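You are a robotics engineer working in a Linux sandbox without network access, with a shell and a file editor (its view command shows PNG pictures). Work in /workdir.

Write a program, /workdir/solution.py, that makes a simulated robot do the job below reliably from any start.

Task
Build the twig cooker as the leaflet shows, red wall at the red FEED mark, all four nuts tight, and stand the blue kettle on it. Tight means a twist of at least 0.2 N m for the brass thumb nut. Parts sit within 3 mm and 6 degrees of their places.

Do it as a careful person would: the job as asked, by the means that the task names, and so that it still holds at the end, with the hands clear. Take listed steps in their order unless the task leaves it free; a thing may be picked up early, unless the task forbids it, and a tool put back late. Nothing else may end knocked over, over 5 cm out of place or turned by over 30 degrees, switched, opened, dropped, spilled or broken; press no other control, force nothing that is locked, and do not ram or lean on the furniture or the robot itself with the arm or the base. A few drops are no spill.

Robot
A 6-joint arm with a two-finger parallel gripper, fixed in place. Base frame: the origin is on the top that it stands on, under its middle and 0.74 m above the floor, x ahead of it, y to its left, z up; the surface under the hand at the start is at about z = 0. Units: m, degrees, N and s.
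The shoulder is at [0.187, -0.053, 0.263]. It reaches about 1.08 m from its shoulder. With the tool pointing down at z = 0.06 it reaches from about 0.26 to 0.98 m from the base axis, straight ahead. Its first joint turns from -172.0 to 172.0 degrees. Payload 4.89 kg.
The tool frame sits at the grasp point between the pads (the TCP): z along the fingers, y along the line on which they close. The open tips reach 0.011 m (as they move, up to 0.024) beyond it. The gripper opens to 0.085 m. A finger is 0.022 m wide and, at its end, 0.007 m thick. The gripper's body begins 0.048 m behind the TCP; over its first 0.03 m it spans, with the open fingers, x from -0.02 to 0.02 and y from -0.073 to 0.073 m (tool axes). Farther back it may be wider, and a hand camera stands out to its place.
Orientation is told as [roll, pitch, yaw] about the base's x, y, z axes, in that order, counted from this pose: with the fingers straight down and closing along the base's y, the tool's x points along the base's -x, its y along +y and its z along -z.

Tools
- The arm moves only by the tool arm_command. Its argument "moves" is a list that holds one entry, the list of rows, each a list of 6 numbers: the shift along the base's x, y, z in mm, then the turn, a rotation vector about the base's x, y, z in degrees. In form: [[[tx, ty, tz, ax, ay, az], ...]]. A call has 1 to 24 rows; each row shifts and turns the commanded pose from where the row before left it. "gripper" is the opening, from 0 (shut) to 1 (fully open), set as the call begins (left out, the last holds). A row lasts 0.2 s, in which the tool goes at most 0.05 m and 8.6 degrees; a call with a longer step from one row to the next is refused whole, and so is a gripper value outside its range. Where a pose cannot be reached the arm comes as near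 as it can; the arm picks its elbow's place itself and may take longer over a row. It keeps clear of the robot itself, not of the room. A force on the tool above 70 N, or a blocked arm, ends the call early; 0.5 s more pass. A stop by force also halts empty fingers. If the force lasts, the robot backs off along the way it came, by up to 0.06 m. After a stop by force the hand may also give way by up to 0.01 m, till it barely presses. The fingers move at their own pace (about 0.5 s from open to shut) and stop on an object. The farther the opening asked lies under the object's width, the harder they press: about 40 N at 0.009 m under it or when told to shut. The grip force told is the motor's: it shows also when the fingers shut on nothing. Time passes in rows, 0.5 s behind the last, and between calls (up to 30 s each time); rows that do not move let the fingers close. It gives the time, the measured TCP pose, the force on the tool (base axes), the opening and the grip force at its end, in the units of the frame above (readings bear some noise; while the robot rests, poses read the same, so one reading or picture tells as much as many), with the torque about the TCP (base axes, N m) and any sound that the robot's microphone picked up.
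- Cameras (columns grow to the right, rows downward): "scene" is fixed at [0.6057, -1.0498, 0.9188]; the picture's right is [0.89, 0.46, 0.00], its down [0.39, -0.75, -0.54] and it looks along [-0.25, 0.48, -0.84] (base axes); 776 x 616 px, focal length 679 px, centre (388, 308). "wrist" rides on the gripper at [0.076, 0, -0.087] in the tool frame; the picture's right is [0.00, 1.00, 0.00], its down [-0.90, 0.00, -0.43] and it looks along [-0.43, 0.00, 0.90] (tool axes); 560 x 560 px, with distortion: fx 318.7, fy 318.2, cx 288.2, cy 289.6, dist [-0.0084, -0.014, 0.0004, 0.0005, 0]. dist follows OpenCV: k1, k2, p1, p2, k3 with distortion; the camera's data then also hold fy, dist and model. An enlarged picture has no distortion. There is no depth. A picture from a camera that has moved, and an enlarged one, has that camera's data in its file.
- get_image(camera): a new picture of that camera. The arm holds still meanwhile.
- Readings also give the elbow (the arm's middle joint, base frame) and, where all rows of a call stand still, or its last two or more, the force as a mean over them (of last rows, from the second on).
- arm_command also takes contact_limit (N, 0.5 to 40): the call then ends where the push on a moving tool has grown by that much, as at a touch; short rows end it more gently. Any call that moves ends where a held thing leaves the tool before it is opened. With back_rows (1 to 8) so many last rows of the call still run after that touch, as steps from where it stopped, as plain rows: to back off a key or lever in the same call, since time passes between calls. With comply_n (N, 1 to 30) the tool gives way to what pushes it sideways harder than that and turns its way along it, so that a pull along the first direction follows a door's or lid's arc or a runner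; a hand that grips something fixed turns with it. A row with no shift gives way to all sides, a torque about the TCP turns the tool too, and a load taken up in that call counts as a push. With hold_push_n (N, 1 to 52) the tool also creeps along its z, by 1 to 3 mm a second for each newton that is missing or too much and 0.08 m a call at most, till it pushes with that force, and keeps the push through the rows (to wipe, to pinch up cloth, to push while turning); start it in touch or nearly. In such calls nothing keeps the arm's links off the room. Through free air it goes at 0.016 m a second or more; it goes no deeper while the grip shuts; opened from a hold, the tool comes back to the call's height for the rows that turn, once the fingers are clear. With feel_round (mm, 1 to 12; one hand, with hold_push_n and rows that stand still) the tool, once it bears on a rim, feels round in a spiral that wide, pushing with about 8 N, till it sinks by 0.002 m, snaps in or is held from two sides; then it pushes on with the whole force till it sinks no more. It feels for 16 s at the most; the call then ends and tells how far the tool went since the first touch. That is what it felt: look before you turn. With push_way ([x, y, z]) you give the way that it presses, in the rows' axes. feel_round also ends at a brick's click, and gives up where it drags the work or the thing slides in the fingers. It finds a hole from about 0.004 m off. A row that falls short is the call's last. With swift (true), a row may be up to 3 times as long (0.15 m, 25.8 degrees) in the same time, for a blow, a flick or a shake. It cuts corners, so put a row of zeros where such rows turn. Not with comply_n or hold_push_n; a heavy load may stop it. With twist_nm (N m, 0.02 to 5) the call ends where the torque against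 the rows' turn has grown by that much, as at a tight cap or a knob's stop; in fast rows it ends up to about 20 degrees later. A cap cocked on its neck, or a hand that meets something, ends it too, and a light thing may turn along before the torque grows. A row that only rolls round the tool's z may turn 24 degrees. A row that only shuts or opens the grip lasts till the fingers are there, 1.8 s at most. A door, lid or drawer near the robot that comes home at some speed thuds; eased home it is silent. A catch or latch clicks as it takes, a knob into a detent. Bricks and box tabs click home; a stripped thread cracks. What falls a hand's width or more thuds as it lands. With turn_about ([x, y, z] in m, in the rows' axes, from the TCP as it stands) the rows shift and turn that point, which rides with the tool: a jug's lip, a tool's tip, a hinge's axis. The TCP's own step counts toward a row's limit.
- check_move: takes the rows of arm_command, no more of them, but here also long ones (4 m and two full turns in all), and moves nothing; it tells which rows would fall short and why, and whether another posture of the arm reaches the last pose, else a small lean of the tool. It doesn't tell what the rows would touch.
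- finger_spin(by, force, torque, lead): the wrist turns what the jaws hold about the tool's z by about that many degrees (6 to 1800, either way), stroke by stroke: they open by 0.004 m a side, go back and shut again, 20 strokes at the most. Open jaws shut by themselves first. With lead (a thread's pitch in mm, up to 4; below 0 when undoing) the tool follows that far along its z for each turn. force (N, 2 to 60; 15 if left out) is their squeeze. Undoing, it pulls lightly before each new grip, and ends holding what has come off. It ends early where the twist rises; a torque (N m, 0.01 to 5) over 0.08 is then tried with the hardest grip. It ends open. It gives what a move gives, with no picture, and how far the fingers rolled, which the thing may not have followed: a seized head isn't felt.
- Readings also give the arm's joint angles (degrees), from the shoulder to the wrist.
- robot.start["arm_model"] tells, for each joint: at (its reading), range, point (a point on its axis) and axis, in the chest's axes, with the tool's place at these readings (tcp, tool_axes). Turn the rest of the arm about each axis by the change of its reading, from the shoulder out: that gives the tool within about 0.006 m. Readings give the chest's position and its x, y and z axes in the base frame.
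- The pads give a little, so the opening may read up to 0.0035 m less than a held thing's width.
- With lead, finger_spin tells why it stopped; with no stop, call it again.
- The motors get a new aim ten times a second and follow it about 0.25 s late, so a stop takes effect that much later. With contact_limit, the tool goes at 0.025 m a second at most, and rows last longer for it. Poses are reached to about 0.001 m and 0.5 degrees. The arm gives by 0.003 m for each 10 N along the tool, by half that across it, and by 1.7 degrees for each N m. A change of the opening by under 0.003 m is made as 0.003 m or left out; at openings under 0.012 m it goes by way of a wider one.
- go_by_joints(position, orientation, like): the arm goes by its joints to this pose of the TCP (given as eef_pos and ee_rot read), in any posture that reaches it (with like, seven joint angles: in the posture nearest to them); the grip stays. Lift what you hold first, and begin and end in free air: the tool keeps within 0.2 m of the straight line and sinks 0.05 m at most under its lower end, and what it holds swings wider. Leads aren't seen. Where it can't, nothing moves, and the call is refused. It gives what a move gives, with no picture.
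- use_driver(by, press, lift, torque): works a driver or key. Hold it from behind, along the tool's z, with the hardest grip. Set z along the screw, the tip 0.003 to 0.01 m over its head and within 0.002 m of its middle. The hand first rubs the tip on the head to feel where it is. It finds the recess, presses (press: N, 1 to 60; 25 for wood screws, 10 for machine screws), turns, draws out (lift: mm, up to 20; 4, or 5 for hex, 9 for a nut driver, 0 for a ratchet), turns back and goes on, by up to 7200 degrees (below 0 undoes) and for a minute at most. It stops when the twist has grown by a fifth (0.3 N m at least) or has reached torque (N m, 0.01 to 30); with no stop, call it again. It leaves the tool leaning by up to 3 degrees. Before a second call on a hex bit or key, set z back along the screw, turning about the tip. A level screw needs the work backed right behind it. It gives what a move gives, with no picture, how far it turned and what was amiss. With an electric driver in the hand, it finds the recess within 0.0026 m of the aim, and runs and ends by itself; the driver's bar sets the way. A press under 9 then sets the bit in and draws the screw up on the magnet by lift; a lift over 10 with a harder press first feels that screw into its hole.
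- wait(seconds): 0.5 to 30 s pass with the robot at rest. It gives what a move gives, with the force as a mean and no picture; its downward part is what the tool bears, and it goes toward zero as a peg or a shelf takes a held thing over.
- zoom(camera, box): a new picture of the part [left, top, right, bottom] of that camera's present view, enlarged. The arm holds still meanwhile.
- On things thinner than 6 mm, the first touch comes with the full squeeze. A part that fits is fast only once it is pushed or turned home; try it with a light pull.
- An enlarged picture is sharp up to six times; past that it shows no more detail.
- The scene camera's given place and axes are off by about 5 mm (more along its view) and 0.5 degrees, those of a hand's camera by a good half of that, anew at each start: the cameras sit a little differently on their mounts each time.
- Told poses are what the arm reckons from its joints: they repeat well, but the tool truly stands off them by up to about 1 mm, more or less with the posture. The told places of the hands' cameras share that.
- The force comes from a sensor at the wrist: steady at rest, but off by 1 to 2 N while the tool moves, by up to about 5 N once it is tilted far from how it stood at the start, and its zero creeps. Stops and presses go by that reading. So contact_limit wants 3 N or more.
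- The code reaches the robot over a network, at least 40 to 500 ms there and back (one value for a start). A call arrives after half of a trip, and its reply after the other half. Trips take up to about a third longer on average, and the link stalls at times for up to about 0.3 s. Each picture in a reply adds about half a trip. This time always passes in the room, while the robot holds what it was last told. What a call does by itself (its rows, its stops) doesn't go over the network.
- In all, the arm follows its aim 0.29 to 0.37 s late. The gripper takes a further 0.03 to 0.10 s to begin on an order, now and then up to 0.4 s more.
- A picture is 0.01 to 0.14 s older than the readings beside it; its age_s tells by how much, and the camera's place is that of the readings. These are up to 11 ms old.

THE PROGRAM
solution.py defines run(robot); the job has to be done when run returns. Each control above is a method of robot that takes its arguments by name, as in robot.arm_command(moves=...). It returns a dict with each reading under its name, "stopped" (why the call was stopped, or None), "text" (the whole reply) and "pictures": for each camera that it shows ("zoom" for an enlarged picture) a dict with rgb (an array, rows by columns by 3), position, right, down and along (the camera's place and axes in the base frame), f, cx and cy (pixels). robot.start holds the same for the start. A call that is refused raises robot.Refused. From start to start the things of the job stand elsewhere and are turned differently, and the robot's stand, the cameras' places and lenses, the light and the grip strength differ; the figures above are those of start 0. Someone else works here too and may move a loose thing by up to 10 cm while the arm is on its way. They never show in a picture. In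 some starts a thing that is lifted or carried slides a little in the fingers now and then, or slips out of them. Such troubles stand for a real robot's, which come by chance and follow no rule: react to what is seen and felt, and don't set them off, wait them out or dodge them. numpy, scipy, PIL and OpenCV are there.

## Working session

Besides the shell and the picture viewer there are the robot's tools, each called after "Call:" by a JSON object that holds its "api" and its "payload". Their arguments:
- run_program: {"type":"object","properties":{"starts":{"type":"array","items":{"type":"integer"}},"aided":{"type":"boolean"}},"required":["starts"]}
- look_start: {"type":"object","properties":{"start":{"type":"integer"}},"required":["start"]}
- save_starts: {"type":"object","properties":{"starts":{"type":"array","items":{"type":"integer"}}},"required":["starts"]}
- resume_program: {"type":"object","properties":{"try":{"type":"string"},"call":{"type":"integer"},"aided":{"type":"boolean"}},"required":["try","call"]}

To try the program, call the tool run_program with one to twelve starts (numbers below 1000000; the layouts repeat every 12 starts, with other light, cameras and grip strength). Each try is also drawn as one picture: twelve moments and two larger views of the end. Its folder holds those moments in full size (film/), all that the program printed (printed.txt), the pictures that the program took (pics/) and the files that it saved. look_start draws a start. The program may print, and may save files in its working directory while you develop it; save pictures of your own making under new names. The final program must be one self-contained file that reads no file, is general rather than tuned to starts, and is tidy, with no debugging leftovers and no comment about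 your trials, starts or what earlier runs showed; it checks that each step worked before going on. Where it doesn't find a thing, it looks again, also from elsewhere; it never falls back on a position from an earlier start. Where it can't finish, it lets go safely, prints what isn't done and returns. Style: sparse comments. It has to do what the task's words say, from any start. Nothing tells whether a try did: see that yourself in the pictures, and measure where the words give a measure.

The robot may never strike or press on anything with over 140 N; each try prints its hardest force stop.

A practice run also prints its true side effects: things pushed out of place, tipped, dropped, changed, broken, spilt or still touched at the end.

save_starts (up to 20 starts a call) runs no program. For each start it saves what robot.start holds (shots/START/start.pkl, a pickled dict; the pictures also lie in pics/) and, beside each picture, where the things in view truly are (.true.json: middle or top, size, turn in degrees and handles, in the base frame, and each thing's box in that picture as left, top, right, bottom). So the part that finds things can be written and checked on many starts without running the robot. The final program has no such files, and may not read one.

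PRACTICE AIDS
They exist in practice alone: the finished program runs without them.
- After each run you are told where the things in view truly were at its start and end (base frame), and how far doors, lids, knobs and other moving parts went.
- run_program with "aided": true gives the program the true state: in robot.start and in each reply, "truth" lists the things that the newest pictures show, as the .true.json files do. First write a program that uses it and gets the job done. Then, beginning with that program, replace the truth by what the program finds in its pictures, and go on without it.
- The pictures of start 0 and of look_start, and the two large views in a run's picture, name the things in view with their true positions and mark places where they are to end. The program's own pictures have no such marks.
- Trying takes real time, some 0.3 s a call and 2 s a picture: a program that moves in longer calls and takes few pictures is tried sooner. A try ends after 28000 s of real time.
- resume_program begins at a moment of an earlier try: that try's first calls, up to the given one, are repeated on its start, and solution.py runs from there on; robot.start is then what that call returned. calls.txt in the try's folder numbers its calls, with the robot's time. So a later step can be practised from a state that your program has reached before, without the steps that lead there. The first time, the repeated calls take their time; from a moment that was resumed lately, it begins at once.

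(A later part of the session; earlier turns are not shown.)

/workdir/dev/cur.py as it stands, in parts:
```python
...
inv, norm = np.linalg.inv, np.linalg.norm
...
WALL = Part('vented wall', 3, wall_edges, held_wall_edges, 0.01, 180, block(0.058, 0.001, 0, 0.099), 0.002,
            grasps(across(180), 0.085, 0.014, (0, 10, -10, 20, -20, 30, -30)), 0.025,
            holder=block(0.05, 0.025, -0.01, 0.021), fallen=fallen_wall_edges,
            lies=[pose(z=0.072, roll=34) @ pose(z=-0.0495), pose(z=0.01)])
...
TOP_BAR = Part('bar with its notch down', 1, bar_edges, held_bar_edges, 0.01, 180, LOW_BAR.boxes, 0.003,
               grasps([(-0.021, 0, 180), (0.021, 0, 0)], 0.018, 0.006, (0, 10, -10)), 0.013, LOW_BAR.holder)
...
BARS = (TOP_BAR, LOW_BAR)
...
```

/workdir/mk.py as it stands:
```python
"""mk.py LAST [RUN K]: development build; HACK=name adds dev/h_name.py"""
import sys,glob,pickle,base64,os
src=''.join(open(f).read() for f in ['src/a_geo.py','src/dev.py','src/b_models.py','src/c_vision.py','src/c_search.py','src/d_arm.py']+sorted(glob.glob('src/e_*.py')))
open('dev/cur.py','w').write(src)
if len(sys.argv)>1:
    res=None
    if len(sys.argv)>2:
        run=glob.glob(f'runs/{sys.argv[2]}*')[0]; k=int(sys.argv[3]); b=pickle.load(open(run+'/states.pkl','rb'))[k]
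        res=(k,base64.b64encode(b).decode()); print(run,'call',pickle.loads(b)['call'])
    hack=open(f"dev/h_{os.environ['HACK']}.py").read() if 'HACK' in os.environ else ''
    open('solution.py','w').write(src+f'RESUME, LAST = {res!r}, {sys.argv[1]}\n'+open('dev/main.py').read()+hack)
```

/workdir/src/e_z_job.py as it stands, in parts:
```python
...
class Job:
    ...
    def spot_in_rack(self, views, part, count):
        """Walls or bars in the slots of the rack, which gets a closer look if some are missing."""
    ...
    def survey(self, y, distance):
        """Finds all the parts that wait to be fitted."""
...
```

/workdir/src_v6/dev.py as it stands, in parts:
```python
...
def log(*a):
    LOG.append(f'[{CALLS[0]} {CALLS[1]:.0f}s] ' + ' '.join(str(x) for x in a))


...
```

```bash
cd /workdir && cat > dev/h_rack.py <<'E'
def HACK(job):
    job.survey(-0.07, 0.47)
    out = [sum(p is WALL for p, _ in job.loose), sum(p in BARS for p, _ in job.loose)]
    truth = [t for t in job.robot.start['truth'] if t['name'] in ('vented wall', 'pot bar')]
    for part, n in ((WALL, 3), (TOP_BAR, 2)):
        job.loose = [(p, T) for p, T in job.loose if not (p is WALL and part is WALL or p in BARS and part in BARS)]
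        log('CLOSE', part.name)
        found = job.spot_in_rack([], part, n)
        job.loose += [(part, T) for T in found]
        out.append([round(min(norm(T[:2, 3] - t['centre'][:2]) for t in truth) * 1000, 1) for T in found])
    print(out)
E
HACK=rack python mk.py 0; cat src/dev.py | head -80
```

```text
import pickle, os, base64, warnings
warnings.simplefilter('ignore')
np.set_printoptions(precision=4, suppress=True, linewidth=200, legacy='1.25')
SHOTS = []
CALLS = [0, 0.0]
LOG = []


def log(*a):
    LOG.append(f'[{CALLS[0]} {CALLS[1]:.0f}s] ' + ' '.join(str(x) for x in a))


def show(T):
    return f'({T[0,3]*1000:.2f} {T[1,3]*1000:.2f} {T[2,3]*1000:.2f} | ' + ' '.join(f'{v:.2f}' for v in Rotation.from_matrix(T[:3, :3]).as_euler('xyz', degrees=True)) + ')'


def keep(picture, arm):
    d = {k: v for k, v in picture.items() if k != 'rgb'}
    SHOTS.append(dict(picture=d, mount=arm.mount, tool=arm.at, width=arm.width, call=CALLS[0], fits=[], jpg=cv2.imencode('.jpg', picture['rgb'], [cv2.IMWRITE_JPEG_QUALITY, 96, cv2.IMWRITE_JPEG_SAMPLING_FACTOR, 0x111111])[1]))


TRUTH = []
HALF = dict(post=0.05, pan=0.012, grate=0.0135, wall=0.0495, plate=0.0093, nut=0.009, bar=0.012, kettle=0.06)


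def tag(name, T, share=None, note=''):
    for key, half in HALF.items():
        things = [t for t in TRUTH if key in t['name'] and key in name]
        if things:
            c = apply(T, (0.0105 * (key == 'kettle'), 0, half))
            t = min(things, key=lambda t: norm(t['centre'] - c))
            note += f" TRUE {((t['centre'] - c) * 1000).round(1)} tilt {t['tilt']}"
    log('fit', name, show(T), share if share is None else round(share, 2), 'shot', len(SHOTS) - 1, note)
    if SHOTS:
        SHOTS[-1]['fits'].append((name, T, share))


class Counted:
    def __init__(self, robot):
        self._r = robot
        self.start, self.Refused = robot.start, robot.Refused

    def __getattr__(self, name):
        def call(**k):
            CALLS[0] += 1
            r = getattr(self._r, name)(**k)
            CALLS[1] = r.get('time_s', CALLS[1])
            if r.get('truth') is not None and r.get('pictures'):
                t = r['truth']
                if not TRUTH: log('truth format', str(t)[:300])
                if isinstance(t, dict): t = t.get('things') or [x for v in t.values() for x in (v['things'] if isinstance(v, dict) else v)]
                TRUTH[:] = [x for x in t if 'centre' in x and 'tilt' in x]
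            extra = [l for l in r['text'].split('\n') if l.split(':')[0] not in KNOWN]
            if extra and name not in ('zoom', 'get_image', 'check_move'):
                log('   >>', name, ' | '.join(extra)[:600])
            return r
        return call


KNOWN = {'time_s', 'eef_pos', 'ee_rot', 'wrist_force', 'torque', 'grip_width', 'gripper_force', 'joint angles', 'elbow', 'chest position', 'chest axes', "joints allow a turn about the tool's z of"}
STATES = {}


def checkpoint(job, k):
    log('CHECKPOINT', k)
    STATES[k] = pickle.dumps(dict(call=CALLS[0], mount=job.arm.mount, hearth=job.hearth, rack=job.rack, seen=[(p.name, T) for p, T in job.seen], loose=[(p.name, T) for p, T in job.loose], built=[(p.name, T) for p, T in job.built]))


def dump():
    pickle.dump(SHOTS, open('shots.pkl', 'wb'))
    pickle.dump(STATES, open('states.pkl', 'wb'))
    open('log.txt', 'w').write('\n'.join(LOG) + '\n')
```

Call:
{"api": "run_program", "payload": {"starts": [408,409,410,411,412,413,414,415,416,417,418,419], "aided": true}}

```text
start 408: the program ran to its end; ended at 80 s after 51 calls; force stops 0; side effects: none; picture: runs/033_start408/film.png
truly, at the start (base frame, m): cooker hearth middle [0.278, -0.517, 0.065], turned 85.0 degrees; grooved post middle [0.353, -0.955, 0.062], turned 62.0 degrees; grooved post middle [0.377, -0.911, 0.062], turned 62.0 degrees; grooved post middle [0.292, -0.922, 0.062], turned 62.0 degrees; grooved post middle [0.315, -0.878, 0.062], turned 62.0 degrees; feed wall middle [0.393, -0.727, 0.06], turned 86.0 degrees; vented wall middle [0.343, -0.723, 0.06], turned 86.0 degrees; vented wall middle [0.293, -0.719, 0.06], turned 86.0 degrees; vented wall middle [0.243, -0.715, 0.06], turned 86.0 degrees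; ash pan middle [0.446, -0.292, 0.012], turned 84.0 degrees; fire grate middle [0.448, -0.118, 0.014], turned 95.0 degrees; top plate middle [0.239, -0.276, 0.01], turned 87.0 degrees; pot bar middle [0.493, -0.735, 0.022], turned 86.0 degrees; pot bar middle [0.444, -0.731, 0.022], turned 86.0 degrees; blue billy kettle middle [0.198, -0.107, 0.06], turned 167.0 degrees; brass thumb nut middle [0.503, -0.608, 0.009], turned 83.0 degrees
truly, at the end (base frame, m): cooker hearth middle [0.278, -0.517, 0.065], turned 85.0 degrees; grooved post middle [0.353, -0.955, 0.062], turned 62.0 degrees; grooved post middle [0.377, -0.911, 0.062], turned 62.0 degrees; grooved post middle [0.292, -0.922, 0.062], turned 62.0 degrees; grooved post middle [0.315, -0.878, 0.062], turned 62.0 degrees; feed wall middle [0.393, -0.727, 0.06], turned 86.0 degrees; vented wall middle [0.343, -0.723, 0.06], turned 86.0 degrees; vented wall middle [0.293, -0.719, 0.06], turned 86.0 degrees; vented wall middle [0.243, -0.715, 0.06], turned 86.0 degrees; ash pan middle [0.446, -0.292, 0.012], turned 84.0 degrees; fire grate middle [0.448, -0.118, 0.014], turned 95.0 degrees; top plate middle [0.239, -0.276, 0.01], turned 87.0 degrees; pot bar middle [0.493, -0.735, 0.022], turned 86.0 degrees; pot bar middle [0.444, -0.731, 0.022], turned 86.0 degrees; blue billy kettle middle [0.198, -0.107, 0.06], turned 167.0 degrees; brass thumb nut middle [0.503, -0.608, 0.009], turned 83.0 degrees
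[3, 2, [1.5, 1.2, 1.0], [0.6, 1.1]]

start 409: the program ran to its end; ended at 74 s after 43 calls; force stops 0; side effects: none; picture: runs/033_start409/film.png
truly, at the start (base frame, m): cooker hearth middle [0.309, -0.528, 0.065], turned 75.0 degrees; grooved post middle [0.358, -0.946, 0.062], turned 81.0 degrees; grooved post middle [0.366, -0.897, 0.062], turned 81.0 degrees; grooved post middle [0.289, -0.936, 0.062], turned 81.0 degrees; grooved post middle [0.297, -0.886, 0.062], turned 81.0 degrees; feed wall middle [0.385, -0.761, 0.06], turned 92.0 degrees; vented wall middle [0.335, -0.763, 0.06], turned 92.0 degrees; vented wall middle [0.285, -0.764, 0.06], turned 92.0 degrees; vented wall middle [0.235, -0.766, 0.06], turned 92.0 degrees; ash pan middle [0.429, -0.313, 0.012], turned 73.0 degrees; fire grate middle [0.429, -0.127, 0.014], turned 85.0 degrees; top plate middle [0.261, -0.284, 0.01], turned 92.0 degrees; pot bar middle [0.486, -0.758, 0.022], turned 92.0 degrees; pot bar middle [0.436, -0.76, 0.022], turned 92.0 degrees; blue billy kettle middle [0.25, -0.092, 0.06], turned 161.0 degrees; brass thumb nut middle [0.496, -0.598, 0.009], turned 87.0 degrees
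truly, at the end (base frame, m): cooker hearth middle [0.309, -0.528, 0.065], turned 75.0 degrees; grooved post middle [0.358, -0.946, 0.062], turned 81.0 degrees; grooved post middle [0.366, -0.897, 0.062], turned 81.0 degrees; grooved post middle [0.289, -0.936, 0.062], turned 81.0 degrees; grooved post middle [0.297, -0.886, 0.062], turned 81.0 degrees; feed wall middle [0.385, -0.761, 0.06], turned 92.0 degrees; vented wall middle [0.335, -0.763, 0.06], turned 92.0 degrees; vented wall middle [0.285, -0.764, 0.06], turned 92.0 degrees; vented wall middle [0.235, -0.766, 0.06], turned 92.0 degrees; ash pan middle [0.429, -0.313, 0.012], turned 73.0 degrees; fire grate middle [0.429, -0.127, 0.014], turned 85.0 degrees; top plate middle [0.261, -0.284, 0.01], turned 92.0 degrees; pot bar middle [0.486, -0.758, 0.022], turned 92.0 degrees; pot bar middle [0.436, -0.76, 0.022], turned 92.0 degrees; blue billy kettle middle [0.25, -0.092, 0.06], turned 161.0 degrees; brass thumb nut middle [0.496, -0.598, 0.009], turned 87.0 degrees
[3, 2, [0.7, 1.2, 0.8], [1.2, 1.6]]

start 410: the program ran to its end; ended at 87 s after 43 calls; force stops 0; side effects: none; picture: runs/033_start410/film.png
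truly, at the start (base frame, m): cooker hearth middle [0.506, -0.31, 0.065], turned 8.0 degrees; grooved post middle [0.083, -0.489, 0.062], turned 9.0 degrees; grooved post middle [0.133, -0.481, 0.062], turned 9.0 degrees; grooved post middle [0.072, -0.42, 0.062], turned 9.0 degrees; grooved post middle [0.121, -0.412, 0.062], turned 9.0 degrees; feed wall middle [0.241, -0.401, 0.06], turned 3.0 degrees; vented wall middle [0.238, -0.351, 0.06], turned 3.0 degrees; vented wall middle [0.235, -0.302, 0.06], turned 3.0 degrees; vented wall middle [0.232, -0.252, 0.06], turned 3.0 degrees; ash pan middle [0.684, -0.443, 0.012], turned 2.0 degrees; fire grate middle [0.835, -0.45, 0.014], turned 12.0 degrees; top plate middle [0.713, -0.235, 0.01], turned -1.0 degrees; pot bar middle [0.246, -0.502, 0.022], turned 3.0 degrees; pot bar middle [0.243, -0.452, 0.022], turned 3.0 degrees; blue billy kettle middle [0.89, -0.28, 0.06], turned 72.0 degrees; brass thumb nut middle [0.36, -0.416, 0.009], turned 6.0 degrees
truly, at the end (base frame, m): cooker hearth middle [0.506, -0.31, 0.065], turned 8.0 degrees; grooved post middle [0.083, -0.489, 0.062], turned 9.0 degrees; grooved post middle [0.133, -0.481, 0.062], turned 9.0 degrees; grooved post middle [0.072, -0.42, 0.062], turned 9.0 degrees; grooved post middle [0.121, -0.412, 0.062], turned 9.0 degrees; feed wall middle [0.241, -0.401, 0.06], turned 3.0 degrees; vented wall middle [0.238, -0.351, 0.06], turned 3.0 degrees; vented wall middle [0.235, -0.302, 0.06], turned 3.0 degrees; vented wall middle [0.232, -0.252, 0.06], turned 3.0 degrees; ash pan middle [0.684, -0.443, 0.012], turned 2.0 degrees; fire grate middle [0.835, -0.45, 0.014], turned 12.0 degrees; top plate middle [0.713, -0.235, 0.01], turned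 -1.0 degrees; pot bar middle [0.246, -0.502, 0.022], turned 3.0 degrees; pot bar middle [0.243, -0.452, 0.022], turned 3.0 degrees; blue billy kettle middle [0.89, -0.28, 0.06], turned 72.0 degrees; brass thumb nut middle [0.36, -0.416, 0.009], turned 6.0 degrees
[3, 2, [1.6, 1.7, 0.9], [0.4, 0.2]]

start 411: the program ran to its end; ended at 71 s after 43 calls; force stops 0; side effects: none; picture: runs/033_start411/film.png
truly, at the start (base frame, m): cooker hearth middle [0.554, 0.098, 0.065], turned 47.0 degrees; grooved post middle [0.33, -0.225, 0.062], turned 49.0 degrees; grooved post middle [0.362, -0.187, 0.062], turned 49.0 degrees; grooved post middle [0.276, -0.179, 0.062], turned 49.0 degrees; grooved post middle [0.309, -0.141, 0.062], turned 49.0 degrees; feed wall middle [0.419, -0.069, 0.06], turned 37.0 degrees; vented wall middle [0.389, -0.029, 0.06], turned 37.0 degrees; vented wall middle [0.359, 0.011, 0.06], turned 37.0 degrees; vented wall middle [0.329, 0.051, 0.06], turned 37.0 degrees; ash pan middle [0.821, 0.166, 0.012], turned 49.0 degrees; fire grate middle [0.872, 0.338, 0.014], turned 20.0 degrees; top plate middle [0.66, 0.303, 0.01], turned 48.0 degrees; pot bar middle [0.48, -0.15, 0.022], turned 37.0 degrees; pot bar middle [0.45, -0.11, 0.022], turned 37.0 degrees; blue billy kettle middle [0.728, 0.491, 0.06], turned 135.0 degrees; brass thumb nut middle [0.606, -0.088, 0.009], turned 35.0 degrees
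truly, at the end (base frame, m): cooker hearth middle [0.554, 0.098, 0.065], turned 47.0 degrees; grooved post middle [0.33, -0.225, 0.062], turned 49.0 degrees; grooved post middle [0.362, -0.187, 0.062], turned 49.0 degrees; grooved post middle [0.276, -0.179, 0.062], turned 49.0 degrees; grooved post middle [0.309, -0.141, 0.062], turned 49.0 degrees; feed wall middle [0.419, -0.069, 0.06], turned 37.0 degrees; vented wall middle [0.389, -0.029, 0.06], turned 37.0 degrees; vented wall middle [0.359, 0.011, 0.06], turned 37.0 degrees; vented wall middle [0.329, 0.051, 0.06], turned 37.0 degrees; ash pan middle [0.821, 0.166, 0.012], turned 49.0 degrees; fire grate middle [0.872, 0.338, 0.014], turned 20.0 degrees; top plate middle [0.66, 0.303, 0.01], turned 48.0 degrees; pot bar middle [0.48, -0.15, 0.022], turned 37.0 degrees; pot bar middle [0.45, -0.11, 0.022], turned 37.0 degrees; blue billy kettle middle [0.728, 0.491, 0.06], turned 135.0 degrees; brass thumb nut middle [0.606, -0.088, 0.009], turned 35.0 degrees
[3, 2, [1.2, 1.1, 1.4], [1.4, 1.6]]

start 412: the program ran to its end; ended at 78 s after 43 calls; force stops 0; side effects: none; picture: runs/033_start412/film.png
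truly, at the start (base frame, m): cooker hearth middle [0.316, -0.539, 0.065], turned 83.0 degrees; grooved post middle [0.314, -0.902, 0.062], turned 100.0 degrees; grooved post middle [0.305, -0.852, 0.062], turned 100.0 degrees; grooved post middle [0.245, -0.914, 0.062], turned 100.0 degrees; grooved post middle [0.236, -0.865, 0.062], turned 100.0 degrees; feed wall middle [0.32, -0.722, 0.06], turned 85.0 degrees; vented wall middle [0.27, -0.718, 0.06], turned 85.0 degrees; vented wall middle [0.22, -0.714, 0.06], turned 85.0 degrees; vented wall middle [0.17, -0.71, 0.06], turned 85.0 degrees; ash pan middle [0.409, -0.331, 0.012], turned 91.0 degrees; fire grate middle [0.457, -0.166, 0.014], turned 82.0 degrees; top plate middle [0.226, -0.326, 0.01], turned 88.0 degrees; pot bar middle [0.42, -0.73, 0.022], turned 85.0 degrees; pot bar middle [0.371, -0.726, 0.022], turned 85.0 degrees; blue billy kettle middle [0.271, -0.122, 0.06], turned -170.0 degrees; brass thumb nut middle [0.483, -0.67, 0.009], turned 126.0 degrees
truly, at the end (base frame, m): cooker hearth middle [0.316, -0.539, 0.065], turned 83.0 degrees; grooved post middle [0.314, -0.902, 0.062], turned 100.0 degrees; grooved post middle [0.305, -0.852, 0.062], turned 100.0 degrees; grooved post middle [0.245, -0.914, 0.062], turned 100.0 degrees; grooved post middle [0.236, -0.865, 0.062], turned 100.0 degrees; feed wall middle [0.32, -0.722, 0.06], turned 85.0 degrees; vented wall middle [0.27, -0.718, 0.06], turned 85.0 degrees; vented wall middle [0.22, -0.714, 0.06], turned 85.0 degrees; vented wall middle [0.17, -0.71, 0.06], turned 85.0 degrees; ash pan middle [0.409, -0.331, 0.012], turned 91.0 degrees; fire grate middle [0.457, -0.166, 0.014], turned 82.0 degrees; top plate middle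 [0.226, -0.326, 0.01], turned 88.0 degrees; pot bar middle [0.42, -0.73, 0.022], turned 85.0 degrees; pot bar middle [0.371, -0.726, 0.022], turned 85.0 degrees; blue billy kettle middle [0.271, -0.122, 0.06], turned -170.0 degrees; brass thumb nut middle [0.483, -0.67, 0.009], turned 126.0 degrees
[3, 2, [1.4, 1.1, 0.8], [0.3, 0.9]]

start 413: the program ran to its end; ended at 75 s after 43 calls; force stops 0; side effects: none; picture: runs/033_start413/film.png
truly, at the start (base frame, m): cooker hearth middle [0.547, 0.149, 0.065], turned 40.0 degrees; grooved post middle [0.332, -0.212, 0.062], turned 34.0 degrees; grooved post middle [0.373, -0.184, 0.062], turned 34.0 degrees; grooved post middle [0.293, -0.154, 0.062], turned 34.0 degrees; grooved post middle [0.334, -0.126, 0.062], turned 34.0 degrees; feed wall middle [0.439, -0.052, 0.06], turned 44.0 degrees; vented wall middle [0.404, -0.016, 0.06], turned 44.0 degrees; vented wall middle [0.37, 0.02, 0.06], turned 44.0 degrees; vented wall middle [0.335, 0.057, 0.06], turned 44.0 degrees; ash pan middle [0.787, 0.158, 0.012], turned 49.0 degrees; fire grate middle [0.934, 0.323, 0.014], turned 55.0 degrees; top plate middle [0.698, 0.312, 0.01], turned 39.0 degrees; pot bar middle [0.508, -0.125, 0.022], turned 44.0 degrees; pot bar middle [0.474, -0.089, 0.022], turned 44.0 degrees; blue billy kettle middle [0.755, 0.506, 0.06], turned 129.0 degrees; brass thumb nut middle [0.636, 0.032, 0.009], turned 24.0 degrees
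truly, at the end (base frame, m): cooker hearth middle [0.547, 0.149, 0.065], turned 40.0 degrees; grooved post middle [0.332, -0.212, 0.062], turned 34.0 degrees; grooved post middle [0.373, -0.184, 0.062], turned 34.0 degrees; grooved post middle [0.293, -0.154, 0.062], turned 34.0 degrees; grooved post middle [0.334, -0.126, 0.062], turned 34.0 degrees; feed wall middle [0.439, -0.052, 0.06], turned 44.0 degrees; vented wall middle [0.404, -0.016, 0.06], turned 44.0 degrees; vented wall middle [0.37, 0.02, 0.06], turned 44.0 degrees; vented wall middle [0.335, 0.057, 0.06], turned 44.0 degrees; ash pan middle [0.787, 0.158, 0.012], turned 49.0 degrees; fire grate middle [0.934, 0.323, 0.014], turned 55.0 degrees; top plate middle [0.698, 0.312, 0.01], turned 39.0 degrees; pot bar middle [0.508, -0.125, 0.022], turned 44.0 degrees; pot bar middle [0.474, -0.089, 0.022], turned 44.0 degrees; blue billy kettle middle [0.755, 0.506, 0.06], turned 129.0 degrees; brass thumb nut middle [0.636, 0.032, 0.009], turned 24.0 degrees
[3, 2, [3.1, 2.1, 2.8], [1.8, 1.6]]

start 414: the program ran to its end; ended at 105 s after 59 calls; force stops 0; side effects: none; picture: runs/033_start414/film.png
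truly, at the start (base frame, m): cooker hearth middle [0.324, -0.52, 0.065], turned 97.0 degrees; grooved post middle [0.37, -0.939, 0.062], turned 72.0 degrees; grooved post middle [0.385, -0.891, 0.062], turned 72.0 degrees; grooved post middle [0.303, -0.918, 0.062], turned 72.0 degrees; grooved post middle [0.318, -0.87, 0.062], turned 72.0 degrees; feed wall middle [0.398, -0.741, 0.06], turned 97.0 degrees; vented wall middle [0.349, -0.747, 0.06], turned 97.0 degrees; vented wall middle [0.299, -0.753, 0.06], turned 97.0 degrees; vented wall middle [0.249, -0.76, 0.06], turned 97.0 degrees; ash pan middle [0.462, -0.314, 0.012], turned 85.0 degrees; fire grate middle [0.416, -0.128, 0.014], turned 83.0 degrees; top plate middle [0.239, -0.307, 0.01], turned 107.0 degrees; pot bar middle [0.499, -0.729, 0.022], turned 97.0 degrees; pot bar middle [0.449, -0.735, 0.022], turned 97.0 degrees; blue billy kettle middle [0.24, -0.138, 0.06], turned 179.0 degrees; brass thumb nut middle [0.472, -0.601, 0.009], turned 88.0 degrees
truly, at the end (base frame, m): cooker hearth middle [0.324, -0.52, 0.065], turned 97.0 degrees; grooved post middle [0.37, -0.939, 0.062], turned 72.0 degrees; grooved post middle [0.385, -0.891, 0.062], turned 72.0 degrees; grooved post middle [0.303, -0.918, 0.062], turned 72.0 degrees; grooved post middle [0.318, -0.87, 0.062], turned 72.0 degrees; feed wall middle [0.398, -0.741, 0.06], turned 97.0 degrees; vented wall middle [0.349, -0.747, 0.06], turned 97.0 degrees; vented wall middle [0.299, -0.753, 0.06], turned 97.0 degrees; vented wall middle [0.249, -0.76, 0.06], turned 97.0 degrees; ash pan middle [0.462, -0.314, 0.012], turned 85.0 degrees; fire grate middle [0.416, -0.128, 0.014], turned 83.0 degrees; top plate middle [0.239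, -0.307, 0.01], turned 107.0 degrees; pot bar middle [0.499, -0.729, 0.022], turned 97.0 degrees; pot bar middle [0.449, -0.735, 0.022], turned 97.0 degrees; blue billy kettle middle [0.24, -0.138, 0.06], turned 179.0 degrees; brass thumb nut middle [0.472, -0.601, 0.009], turned 88.0 degrees
[3, 2, [2.0, 1.7, 0.9], [0.5, 0.8]]

start 415: the program ran to its end; ended at 80 s after 43 calls; force stops 0; side effects: none; picture: runs/033_start415/film.png
truly, at the start (base frame, m): cooker hearth middle [0.323, -0.534, 0.065], turned 97.0 degrees; grooved post middle [0.426, -0.9, 0.062], turned 101.0 degrees; grooved post middle [0.416, -0.85, 0.062], turned 101.0 degrees; grooved post middle [0.357, -0.913, 0.062], turned 101.0 degrees; grooved post middle [0.347, -0.863, 0.062], turned 101.0 degrees; feed wall middle [0.378, -0.72, 0.06], turned 98.0 degrees; vented wall middle [0.329, -0.727, 0.06], turned 98.0 degrees; vented wall middle [0.279, -0.734, 0.06], turned 98.0 degrees; vented wall middle [0.23, -0.741, 0.06], turned 98.0 degrees; ash pan middle [0.441, -0.304, 0.012], turned 84.0 degrees; fire grate middle [0.46, -0.15, 0.014], turned 78.0 degrees; top plate middle [0.235, -0.319, 0.01], turned 79.0 degrees; pot bar middle [0.479, -0.706, 0.022], turned 98.0 degrees; pot bar middle [0.429, -0.713, 0.022], turned 98.0 degrees; blue billy kettle middle [0.299, -0.125, 0.06], turned -179.0 degrees; brass thumb nut middle [0.496, -0.612, 0.009], turned 85.0 degrees
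truly, at the end (base frame, m): cooker hearth middle [0.323, -0.534, 0.065], turned 97.0 degrees; grooved post middle [0.426, -0.9, 0.062], turned 101.0 degrees; grooved post middle [0.416, -0.85, 0.062], turned 101.0 degrees; grooved post middle [0.357, -0.913, 0.062], turned 101.0 degrees; grooved post middle [0.347, -0.863, 0.062], turned 101.0 degrees; feed wall middle [0.378, -0.72, 0.06], turned 98.0 degrees; vented wall middle [0.329, -0.727, 0.06], turned 98.0 degrees; vented wall middle [0.279, -0.734, 0.06], turned 98.0 degrees; vented wall middle [0.23, -0.741, 0.06], turned 98.0 degrees; ash pan middle [0.441, -0.304, 0.012], turned 84.0 degrees; fire grate middle [0.46, -0.15, 0.014], turned 78.0 degrees; top plate middle [0.235, -0.319, 0.01], turned 79.0 degrees; pot bar middle [0.479, -0.706, 0.022], turned 98.0 degrees; pot bar middle [0.429, -0.713, 0.022], turned 98.0 degrees; blue billy kettle middle [0.299, -0.125, 0.06], turned -179.0 degrees; brass thumb nut middle [0.496, -0.612, 0.009], turned 85.0 degrees
[3, 2, [1.4, 0.8, 1.1], [0.5, 1.0]]

start 416: the program ran to its end; ended at 91 s after 47 calls; force stops 0; side effects: none; picture: runs/033_start416/film.png
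truly, at the start (base frame, m): cooker hearth middle [0.296, -0.52, 0.065], turned 77.0 degrees; grooved post middle [0.38, -0.939, 0.062], turned 69.0 degrees; grooved post middle [0.398, -0.893, 0.062], turned 69.0 degrees; grooved post middle [0.314, -0.914, 0.062], turned 69.0 degrees; grooved post middle [0.332, -0.867, 0.062], turned 69.0 degrees; feed wall middle [0.379, -0.745, 0.06], turned 99.0 degrees; vented wall middle [0.33, -0.753, 0.06], turned 99.0 degrees; vented wall middle [0.28, -0.761, 0.06], turned 99.0 degrees; vented wall middle [0.231, -0.769, 0.06], turned 99.0 degrees; ash pan middle [0.43, -0.321, 0.012], turned 75.0 degrees; fire grate middle [0.419, -0.12, 0.014], turned 103.0 degrees; top plate middle [0.237, -0.3, 0.01], turned 75.0 degrees; pot bar middle [0.479, -0.728, 0.022], turned 99.0 degrees; pot bar middle [0.43, -0.736, 0.022], turned 99.0 degrees; blue billy kettle middle [0.212, -0.092, 0.06], turned -166.0 degrees; brass thumb nut middle [0.499, -0.631, 0.009], turned 87.0 degrees
truly, at the end (base frame, m): cooker hearth middle [0.296, -0.52, 0.065], turned 77.0 degrees; grooved post middle [0.38, -0.939, 0.062], turned 69.0 degrees; grooved post middle [0.398, -0.893, 0.062], turned 69.0 degrees; grooved post middle [0.314, -0.914, 0.062], turned 69.0 degrees; grooved post middle [0.332, -0.867, 0.062], turned 69.0 degrees; feed wall middle [0.379, -0.745, 0.06], turned 99.0 degrees; vented wall middle [0.33, -0.753, 0.06], turned 99.0 degrees; vented wall middle [0.28, -0.761, 0.06], turned 99.0 degrees; vented wall middle [0.231, -0.769, 0.06], turned 99.0 degrees; ash pan middle [0.43, -0.321, 0.012], turned 75.0 degrees; fire grate middle [0.419, -0.12, 0.014], turned 103.0 degrees; top plate middle [0.237,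 -0.3, 0.01], turned 75.0 degrees; pot bar middle [0.479, -0.728, 0.022], turned 99.0 degrees; pot bar middle [0.43, -0.736, 0.022], turned 99.0 degrees; blue billy kettle middle [0.212, -0.092, 0.06], turned -166.0 degrees; brass thumb nut middle [0.499, -0.631, 0.009], turned 87.0 degrees
[3, 2, [1.9, 1.3, 1.6], [0.9, 0.6]]

start 417: the program ran to its end; ended at 82 s after 43 calls; force stops 0; side effects: none; picture: runs/033_start417/film.png
truly, at the start (base frame, m): cooker hearth middle [0.289, -0.531, 0.065], turned 104.0 degrees; grooved post middle [0.281, -0.898, 0.062], turned 99.0 degrees; grooved post middle [0.273, -0.849, 0.062], turned 99.0 degrees; grooved post middle [0.212, -0.909, 0.062], turned 99.0 degrees; grooved post middle [0.204, -0.86, 0.062], turned 99.0 degrees; feed wall middle [0.345, -0.735, 0.06], turned 83.0 degrees; vented wall middle [0.295, -0.728, 0.06], turned 83.0 degrees; vented wall middle [0.246, -0.722, 0.06], turned 83.0 degrees; vented wall middle [0.196, -0.715, 0.06], turned 83.0 degrees; ash pan middle [0.4, -0.316, 0.012], turned 90.0 degrees; fire grate middle [0.435, -0.122, 0.014], turned 79.0 degrees; top plate middle [0.227, -0.301, 0.01], turned 73.0 degrees; pot bar middle [0.445, -0.748, 0.022], turned 83.0 degrees; pot bar middle [0.395, -0.741, 0.022], turned 83.0 degrees; blue billy kettle middle [0.231, -0.085, 0.06], turned 153.0 degrees; brass thumb nut middle [0.469, -0.635, 0.009], turned 87.0 degrees
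truly, at the end (base frame, m): cooker hearth middle [0.289, -0.531, 0.065], turned 104.0 degrees; grooved post middle [0.281, -0.898, 0.062], turned 99.0 degrees; grooved post middle [0.273, -0.849, 0.062], turned 99.0 degrees; grooved post middle [0.212, -0.909, 0.062], turned 99.0 degrees; grooved post middle [0.204, -0.86, 0.062], turned 99.0 degrees; feed wall middle [0.345, -0.735, 0.06], turned 83.0 degrees; vented wall middle [0.295, -0.728, 0.06], turned 83.0 degrees; vented wall middle [0.246, -0.722, 0.06], turned 83.0 degrees; vented wall middle [0.196, -0.715, 0.06], turned 83.0 degrees; ash pan middle [0.4, -0.316, 0.012], turned 90.0 degrees; fire grate middle [0.435, -0.122, 0.014], turned 79.0 degrees; top plate middle [0.227, -0.301, 0.01], turned 73.0 degrees; pot bar middle [0.445, -0.748, 0.022], turned 83.0 degrees; pot bar middle [0.395, -0.741, 0.022], turned 83.0 degrees; blue billy kettle middle [0.231, -0.085, 0.06], turned 153.0 degrees; brass thumb nut middle [0.469, -0.635, 0.009], turned 87.0 degrees
[3, 2, [1.7, 1.0, 1.0], [0.9, 1.2]]

start 418: the program ran to its end; ended at 81 s after 47 calls; force stops 0; side effects: none; picture: runs/033_start418/film.png
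truly, at the start (base frame, m): cooker hearth middle [0.293, -0.542, 0.065], turned 85.0 degrees; grooved post middle [0.319, -0.915, 0.062], turned 97.0 degrees; grooved post middle [0.313, -0.866, 0.062], turned 97.0 degrees; grooved post middle [0.25, -0.924, 0.062], turned 97.0 degrees; grooved post middle [0.243, -0.875, 0.062], turned 97.0 degrees; feed wall middle [0.361, -0.732, 0.06], turned 103.0 degrees; vented wall middle [0.312, -0.743, 0.06], turned 103.0 degrees; vented wall middle [0.263, -0.754, 0.06], turned 103.0 degrees; vented wall middle [0.215, -0.765, 0.06], turned 103.0 degrees; ash pan middle [0.42, -0.311, 0.012], turned 102.0 degrees; fire grate middle [0.456, -0.132, 0.014], turned 76.0 degrees; top plate middle [0.246, -0.288, 0.01], turned 95.0 degrees; pot bar middle [0.46, -0.71, 0.022], turned 103.0 degrees; pot bar middle [0.411, -0.721, 0.022], turned 103.0 degrees; blue billy kettle middle [0.198, -0.089, 0.06], turned -158.0 degrees; brass thumb nut middle [0.46, -0.611, 0.009], turned 82.0 degrees
truly, at the end (base frame, m): cooker hearth middle [0.293, -0.542, 0.065], turned 85.0 degrees; grooved post middle [0.319, -0.915, 0.062], turned 97.0 degrees; grooved post middle [0.313, -0.866, 0.062], turned 97.0 degrees; grooved post middle [0.25, -0.924, 0.062], turned 97.0 degrees; grooved post middle [0.243, -0.875, 0.062], turned 97.0 degrees; feed wall middle [0.361, -0.732, 0.06], turned 103.0 degrees; vented wall middle [0.312, -0.743, 0.06], turned 103.0 degrees; vented wall middle [0.263, -0.754, 0.06], turned 103.0 degrees; vented wall middle [0.215, -0.765, 0.06], turned 103.0 degrees; ash pan middle [0.42, -0.311, 0.012], turned 102.0 degrees; fire grate middle [0.456, -0.132, 0.014], turned 76.0 degrees; top plate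 middle [0.246, -0.288, 0.01], turned 95.0 degrees; pot bar middle [0.46, -0.71, 0.022], turned 103.0 degrees; pot bar middle [0.411, -0.721, 0.022], turned 103.0 degrees; blue billy kettle middle [0.198, -0.089, 0.06], turned -158.0 degrees; brass thumb nut middle [0.46, -0.611, 0.009], turned 82.0 degrees
[3, 2, [1.4, 1.5, 1.6], [1.8, 1.7]]

start 419: the program ran to its end; ended at 92 s after 59 calls; force stops 0; side effects: none; picture: runs/033_start419/film.png
truly, at the start (base frame, m): cooker hearth middle [0.305, -0.512, 0.065], turned 115.0 degrees; grooved post middle [0.371, -0.902, 0.062], turned 117.0 degrees; grooved post middle [0.348, -0.857, 0.062], turned 117.0 degrees; grooved post middle [0.308, -0.934, 0.062], turned 117.0 degrees; grooved post middle [0.286, -0.889, 0.062], turned 117.0 degrees; feed wall middle [0.343, -0.736, 0.06], turned 94.0 degrees; vented wall middle [0.293, -0.74, 0.06], turned 94.0 degrees; vented wall middle [0.244, -0.744, 0.06], turned 94.0 degrees; vented wall middle [0.194, -0.748, 0.06], turned 94.0 degrees; ash pan middle [0.44, -0.315, 0.012], turned 90.0 degrees; fire grate middle [0.456, -0.174, 0.014], turned 81.0 degrees; top plate middle [0.255, -0.282, 0.01], turned 96.0 degrees; pot bar middle [0.444, -0.728, 0.022], turned 94.0 degrees; pot bar middle [0.394, -0.732, 0.022], turned 94.0 degrees; blue billy kettle middle [0.214, -0.095, 0.06], turned 160.0 degrees; brass thumb nut middle [0.494, -0.617, 0.009], turned 97.0 degrees
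truly, at the end (base frame, m): cooker hearth middle [0.305, -0.512, 0.065], turned 115.0 degrees; grooved post middle [0.371, -0.902, 0.062], turned 117.0 degrees; grooved post middle [0.348, -0.857, 0.062], turned 117.0 degrees; grooved post middle [0.308, -0.934, 0.062], turned 117.0 degrees; grooved post middle [0.286, -0.889, 0.062], turned 117.0 degrees; feed wall middle [0.343, -0.736, 0.06], turned 94.0 degrees; vented wall middle [0.293, -0.74, 0.06], turned 94.0 degrees; vented wall middle [0.244, -0.744, 0.06], turned 94.0 degrees; vented wall middle [0.194, -0.748, 0.06], turned 94.0 degrees; ash pan middle [0.44, -0.315, 0.012], turned 90.0 degrees; fire grate middle [0.456, -0.174, 0.014], turned 81.0 degrees; top plate middle [0.255, -0.282, 0.01], turned 96.0 degrees; pot bar middle [0.444, -0.728, 0.022], turned 94.0 degrees; pot bar middle [0.394, -0.732, 0.022], turned 94.0 degrees; blue billy kettle middle [0.214, -0.095, 0.06], turned 160.0 degrees; brass thumb nut middle [0.494, -0.617, 0.009], turned 97.0 degrees
[3, 2, [1.1, 1.9, 1.8], [0.3, 0.2]]
```

```bash
cd /workdir && for s in 408 414 416 418 419; do echo == $s; grep -v " send \|>>" runs/033_start$s/log.txt | grep -i "wall\|bar\|CLOSE\|hearth\|TROUBLE" | grep -v "END\|truth format" | cut -c1-130 | awk '{ if ($3=="spot" && $(NF-1)<0.5) next; print}' | head -40; done
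```

```text
== 408
[13 15s] fit base_edges (271.93 -515.28 1.00 | -0.00 0.00 85.33) 0.7 shot 0 spot hearth
[25 35s] fit hearth (267.07 -517.25 0.81 | -0.10 -0.05 85.07) 0.95 shot 6 (-2.46 -0.61 8.22 | 0.09 -0.21 0.53)
[34 49s] spot feed wall (392.41 -727.80 10.60 | -0.00 -0.00 84.88) 0.83 1.24
[34 49s] spot feed wall (390.50 -749.64 10.54 | -0.00 -0.00 85.44) 0.68 1.0
[34 49s] spot feed wall (394.79 -700.74 10.40 | -0.00 0.00 84.71) 0.64 0.96
[34 49s] spot feed wall (396.90 -677.73 10.27 | -0.00 0.00 84.68) 0.55 0.8
[34 49s] spot feed wall (388.26 -776.88 10.35 | -0.00 -0.00 85.35) 0.52 0.76
[34 49s] spot vented wall (242.83 -715.98 10.44 | 0.00 -0.00 85.43) 0.9 1.33
[34 49s] spot vented wall (292.55 -719.69 10.59 | 0.00 -0.00 85.10) 0.87 1.31
[34 49s] spot vented wall (342.35 -723.82 10.62 | 0.00 -0.00 85.33) 0.86 1.29
[34 49s] spot vented wall (392.79 -728.49 9.89 | -0.00 0.00 85.96) 0.71 1.05
[34 49s] spot vented wall (482.55 -730.00 10.32 | -0.00 0.00 85.55) 0.6 0.92
[34 49s] spot vented wall (441.40 -726.62 9.77 | -0.00 -0.00 85.23) 0.56 0.82
[34 49s] spot bar with its notch down (494.52 -736.11 10.89 | -0.00 -0.00 85.29) 0.98 1.43
[34 49s] spot bar with its notch down (444.50 -732.40 10.63 | -0.00 0.00 85.69) 0.9 1.36
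[34 49s] spot bar with its notch down (393.40 -728.85 10.30 | -0.00 0.00 85.58) 0.67 0.99
[34 49s] spot bar with its notch down (353.86 -734.15 10.08 | 0.00 -0.00 85.75) 0.63 0.85
[34 49s] spot bar with its notch down (322.52 -727.45 10.18 | 0.00 0.00 85.36) 0.51 0.74
[34 49s] CLOSE vented wall
[41 68s] spot vented wall (342.06 -724.13 10.24 | -0.00 0.00 85.28) 1.0 1.5
[41 68s] spot vented wall (292.23 -719.98 10.10 | -0.00 0.00 85.30) 1.0 1.49
[41 68s] spot vented wall (242.46 -715.88 10.02 | -0.00 -0.00 85.31) 1.0 1.48
[41 68s] spot vented wall (470.73 -729.89 10.06 | 0.00 0.00 85.30) 0.86 1.3
[41 68s] spot vented wall (509.42 -733.40 10.07 | 0.00 -0.00 85.31) 0.82 1.24
[41 68s] spot vented wall (392.31 -721.30 10.00 | -0.00 0.00 85.36) 0.93 1.18
[41 68s] CLOSE bar with its notch down
[49 77s] spot bar with its notch down (443.94 -731.56 9.69 | 0.00 -0.00 85.27) 1.0 1.47
[49 77s] spot bar with its notch down (493.79 -735.72 9.80 | 0.00 -0.00 85.27) 1.0 1.46
[49 77s] spot bar with its notch down (332.51 -727.90 9.89 | -0.00 0.00 85.27) 0.93 1.39
[49 77s] spot bar with its notch down (265.78 -725.68 9.94 | -0.00 -0.00 85.30) 0.93 1.39
[49 77s] spot bar with its notch down (516.79 -738.93 10.05 | 0.00 -0.00 85.27) 0.77 1.13
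== 414
[13 19s] fit base_edges (308.80 -523.21 0.90 | -0.00 0.00 96.57) 0.93 shot 0 spot hearth
[25 42s] fit hearth (312.20 -521.75 -0.18 | 0.05 -0.04 96.64) 0.94 shot 6 (2.93 -2.34 0.54 | -0.16 0.04 0.03)
[34 59s] spot feed wall (396.40 -741.76 10.70 | -0.00 -0.00 97.08) 0.98 1.25
[34 59s] spot feed wall (396.39 -741.50 10.75 | -0.00 -0.00 96.94) 0.99 1.19
[34 59s] spot feed wall (396.40 -741.86 10.67 | -0.00 0.00 97.08) 0.98 1.17
[34 59s] spot vented wall (347.55 -747.67 10.06 | 0.00 0.00 96.99) 0.98 1.45
[34 59s] spot vented wall (297.83 -754.03 10.13 | 0.00 0.00 97.93) 0.81 1.32
[34 59s] spot vented wall (396.21 -740.98 9.87 | -0.00 0.00 96.82) 0.72 0.94
[34 59s] spot vented wall (496.21 -727.93 10.04 | -0.00 -0.00 96.63) 0.52 0.8
[41 78s] spot vented wall (346.99 -747.65 9.89 | 0.00 0.00 97.13) 1.0 1.5
[41 78s] spot vented wall (297.48 -753.86 10.00 | 0.00 0.00 97.13) 1.0 1.49
[41 78s] spot vented wall (248.00 -760.07 10.06 | 0.00 0.00 97.12) 1.0 1.49
[41 78s] spot vented wall (475.88 -728.45 10.07 | 0.00 0.00 97.23) 0.84 1.28
[41 78s] spot vented wall (516.13 -736.02 10.07 | 0.00 -0.00 97.16) 0.8 1.22
[41 78s] spot bar with its notch down (448.26 -735.28 9.73 | 0.00 0.00 96.96) 1.0 1.48
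[41 78s] spot bar with its notch down (497.76 -728.85 9.64 | 0.00 0.00 97.04) 1.0 1.47
[41 78s] spot bar with its notch down (309.89 -760.56 10.18 | 0.00 -0.00 97.98) 0.56 0.83
[41 78s] spot bar with its notch down (411.04 -748.23 9.95 | 0.00 0.00 96.70) 0.53 0.72
[41 78s] CLOSE vented wall
[49 90s] spot vented wall (347.13 -747.72 9.99 | 0.00 0.00 97.14) 1.0 1.5
[49 90s] spot vented wall (297.60 -753.94 10.03 | 0.00 0.00 97.14) 1.0 1.49
[49 90s] spot vented wall (248.11 -760.18 10.11 | 0.00 -0.00 97.13) 1.0 1.48
[49 90s] spot vented wall (475.91 -729.84 10.08 | 0.00 0.00 97.14) 0.82 1.25
[49 90s] spot vented wall (515.99 -735.96 10.07 | 0.00 -0.00 97.17) 0.8 1.22
[49 90s] CLOSE bar with its notch down
[57 102s] spot bar with its notch down (448.67 -735.32 9.90 | 0.00 -0.00 97.12) 1.0 1.48
[57 102s] spot bar with its notch down (498.23 -729.24 9.93 | 0.00 -0.00 97.11) 1.0 1.46
[57 102s] spot bar with its notch down (338.72 -762.34 9.96 | -0.00 -0.00 97.17) 0.95 1.41
[57 102s] spot bar with its notch down (273.15 -770.62 10.00 | -0.00 -0.00 97.17) 0.95 1.41
[57 102s] spot bar with its notch down (520.81 -719.59 10.09 | 0.00 0.00 97.01) 0.8 1.16
== 416
[9 13s] fit base_edges (288.89 -517.83 0.07 | -0.00 0.00 77.27) 0.96 shot 0 spot hearth
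[21 37s] fit hearth (284.92 -517.36 0.28 | 0.11 -0.04 77.34) 0.95 shot 6 (-3.30 -1.26 -0.99 | -0.02 -0.08 -0.03)
[30 54s] spot feed wall (378.00 -744.92 10.67 | -0.00 0.00 99.75) 0.82 1.16
[30 54s] spot feed wall (378.01 -745.03 10.67 | -0.00 0.00 99.75) 0.82 1.07
[30 54s] spot vented wall (328.40 -753.02 10.11 | 0.00 -0.00 99.51) 1.0 1.5
[30 54s] spot vented wall (279.12 -761.40 10.10 | 0.00 0.00 99.49) 1.0 1.48
[30 54s] spot vented wall (228.47 -761.88 10.07 | 0.00 0.00 99.61) 0.91 1.33
[30 54s] spot vented wall (377.56 -744.56 9.94 | 0.00 -0.00 99.64) 0.69 0.99
[30 54s] spot bar with its notch down (478.20 -727.76 9.63 | -0.00 -0.00 99.50) 1.0 1.49
[30 54s] spot bar with its notch down (428.97 -735.92 9.83 | 0.00 0.00 99.45) 1.0 1.48
[30 54s] CLOSE vented wall
[37 76s] spot vented wall (328.06 -752.91 10.14 | 0.00 -0.00 99.51) 1.0 1.49
[37 76s] spot vented wall (278.74 -761.22 10.14 | 0.00 -0.00 99.53) 1.0 1.48
[37 76s] spot vented wall (229.45 -769.42 10.22 | 0.00 -0.00 99.54) 1.0 1.47
[37 76s] spot vented wall (495.17 -725.98 10.08 | 0.00 -0.00 99.53) 0.84 1.27
[37 76s] spot vented wall (455.99 -728.90 10.07 | 0.00 -0.00 99.55) 0.82 1.25
[37 76s] spot vented wall (512.21 -716.93 10.06 | -0.00 -0.00 99.52) 0.57 0.76
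[37 76s] CLOSE bar with its notch down
[45 88s] spot bar with its notch down (429.14 -736.30 10.03 | 0.00 0.00 99.54) 1.0 1.5
[45 88s] spot bar with its notch down (478.43 -728.01 10.04 | 0.00 -0.00 99.49) 1.0 1.47
[45 88s] spot bar with its notch down (255.36 -779.44 9.95 | -0.00 -0.00 99.54) 0.95 1.41
[45 88s] spot bar with its notch down (319.11 -760.25 9.91 | -0.00 -0.00 99.51) 0.91 1.36
[45 88s] spot bar with its notch down (190.21 -790.34 9.99 | -0.00 -0.00 99.59) 1.0 1.27
[45 88s] spot bar with its notch down (500.42 -716.27 10.09 | 0.00 0.00 99.50) 0.77 1.12
== 418
[9 12s] fit base_edges (281.91 -538.15 -0.47 | -0.00 -0.00 84.84) 1.0 shot 0 spot hearth
[21 34s] fit hearth (282.22 -539.53 0.40 | 0.01 -0.08 85.01) 0.96 shot 6 (-1.40 0.78 -1.43 | -0.11 0.23 -0.06)
[30 49s] spot feed wall (360.69 -731.57 10.37 | -0.00 0.00 103.22) 0.97 1.29
[30 49s] spot feed wall (360.65 -731.74 10.29 | -0.00 0.00 103.17) 0.95 1.18
[30 49s] spot feed wall (352.42 -697.34 9.74 | -0.00 0.00 102.68) 0.53 0.76
[30 49s] spot vented wall (311.59 -742.18 9.91 | 0.00 -0.00 102.95) 0.98 1.49
[30 49s] spot vented wall (262.81 -753.15 10.04 | 0.00 -0.00 102.86) 1.0 1.49
[30 49s] spot vented wall (213.74 -764.15 9.99 | 0.00 -0.00 102.96) 0.98 1.46
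[30 49s] spot vented wall (360.40 -730.63 9.86 | 0.00 0.00 102.53) 0.82 1.13
[30 49s] spot vented wall (460.97 -711.54 10.42 | 0.00 0.00 103.09) 0.52 0.79
[30 49s] spot bar with its notch down (411.26 -718.98 9.31 | 0.00 0.00 102.70) 1.0 1.48
[30 49s] spot bar with its notch down (460.17 -708.05 9.35 | -0.00 0.00 102.76) 1.0 1.45
[30 49s] spot bar with its notch down (160.00 -771.58 9.87 | 0.00 0.00 102.03) 0.59 0.9
[30 49s] spot bar with its notch down (223.79 -772.45 10.25 | 0.00 -0.00 102.53) 0.52 0.76
[30 49s] CLOSE vented wall
[37 68s] spot vented wall (262.83 -752.59 10.20 | 0.00 -0.00 102.76) 1.0 1.5
[37 68s] spot vented wall (311.57 -741.54 10.17 | 0.00 -0.00 102.76) 1.0 1.5
[37 68s] spot vented wall (214.11 -763.64 10.13 | 0.00 -0.00 102.77) 1.0 1.48
[37 68s] spot vented wall (437.44 -709.14 10.08 | 0.00 0.00 102.79) 0.89 1.32
[37 68s] spot vented wall (476.14 -702.79 10.09 | 0.00 -0.00 102.79) 0.84 1.27
[37 68s] CLOSE bar with its notch down
[45 78s] spot bar with its notch down (411.59 -719.31 9.89 | 0.00 -0.00 102.79) 1.0 1.48
[45 78s] spot bar with its notch down (460.26 -708.36 9.70 | 0.00 -0.00 102.77) 0.95 1.42
[45 78s] spot bar with its notch down (305.14 -754.90 9.89 | -0.00 -0.00 102.77) 0.95 1.41
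[45 78s] spot bar with its notch down (240.81 -769.46 9.94 | -0.00 -0.00 102.77) 0.95 1.41
[45 78s] spot bar with its notch down (176.55 -784.02 9.96 | -0.00 -0.00 102.78) 1.0 1.34
[45 78s] spot bar with its notch down (484.73 -709.29 10.08 | 0.00 -0.00 102.76) 0.77 1.06
== 419
[13 17s] fit base_edges (298.45 -517.75 0.94 | -0.00 0.00 115.46) 0.94 shot 0 spot hearth
[25 37s] fit hearth (295.21 -516.45 0.83 | -0.06 -0.05 115.39) 0.95 shot 6 (-2.32 -3.41 -0.14 | -0.15 -0.07 0.06)
[34 51s] spot feed wall (341.95 -736.29 10.80 | -0.00 0.00 94.81) 1.0 1.26
[34 51s] spot feed wall (341.91 -736.39 10.75 | -0.00 0.00 94.80) 1.0 1.19
[34 51s] spot feed wall (341.96 -736.20 10.83 | -0.00 -0.00 94.79) 1.0 1.19
[34 51s] spot vented wall (242.29 -743.55 9.95 | 0.00 0.00 95.63) 0.85 1.3
[34 51s] spot vented wall (292.25 -740.69 9.85 | 0.00 0.00 95.40) 0.81 1.29
[34 51s] spot vented wall (341.47 -735.92 10.11 | 0.00 0.00 94.76) 0.84 1.22
[34 51s] spot vented wall (427.76 -734.63 10.14 | 0.00 0.00 92.87) 0.61 0.88
[34 51s] spot vented wall (193.12 -747.31 10.23 | 0.00 -0.00 94.53) 0.55 0.88
[34 51s] spot vented wall (467.83 -713.32 10.12 | 0.00 0.00 94.40) 0.6 0.88
[41 68s] spot vented wall (291.89 -739.32 10.33 | 0.00 -0.00 94.53) 1.0 1.5
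[41 68s] spot vented wall (242.07 -743.28 10.22 | 0.00 0.00 94.54) 1.0 1.5
[41 68s] spot vented wall (192.24 -747.19 10.03 | 0.00 0.00 94.54) 0.91 1.36
[41 68s] spot vented wall (461.13 -721.82 10.12 | 0.00 0.00 94.57) 0.86 1.29
[41 68s] spot vented wall (423.22 -737.33 10.06 | 0.00 -0.00 94.57) 0.82 1.25
[41 68s] spot bar with its notch down (394.02 -731.67 9.90 | 0.00 0.00 94.24) 1.0 1.46
[41 68s] spot bar with its notch down (443.83 -728.12 10.04 | 0.00 -0.00 94.59) 0.99 1.45
[41 68s] spot bar with its notch down (466.67 -712.26 9.91 | 0.00 0.00 94.57) 0.58 0.86
[41 68s] spot bar with its notch down (337.04 -734.65 10.03 | 0.00 -0.00 91.94) 0.5 0.67
[41 68s] CLOSE vented wall
[49 80s] spot vented wall (292.04 -739.47 10.39 | 0.00 -0.00 94.50) 1.0 1.5
[49 80s] spot vented wall (242.20 -743.36 10.25 | 0.00 0.00 94.51) 1.0 1.5
[49 80s] spot vented wall (192.35 -747.36 10.03 | 0.00 0.00 94.51) 0.93 1.37
[49 80s] spot vented wall (460.54 -718.86 10.03 | 0.00 0.00 94.49) 0.86 1.29
[49 80s] spot vented wall (422.78 -737.48 10.01 | 0.00 -0.00 94.55) 0.84 1.27
[49 80s] CLOSE bar with its notch down
[57 90s] spot bar with its notch down (394.04 -731.66 10.06 | 0.00 0.00 94.54) 1.0 1.48
[57 90s] spot bar with its notch down (443.80 -727.90 9.99 | 0.00 -0.00 94.52) 1.0 1.47
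[57 90s] spot bar with its notch down (282.02 -747.01 9.94 | -0.00 -0.00 94.51) 0.93 1.39
[57 90s] spot bar with its notch down (216.05 -752.78 9.98 | -0.00 -0.00 94.54) 0.93 1.39
[57 90s] spot bar with its notch down (467.57 -724.76 10.05 | 0.00 0.00 94.51) 0.68 0.98
```

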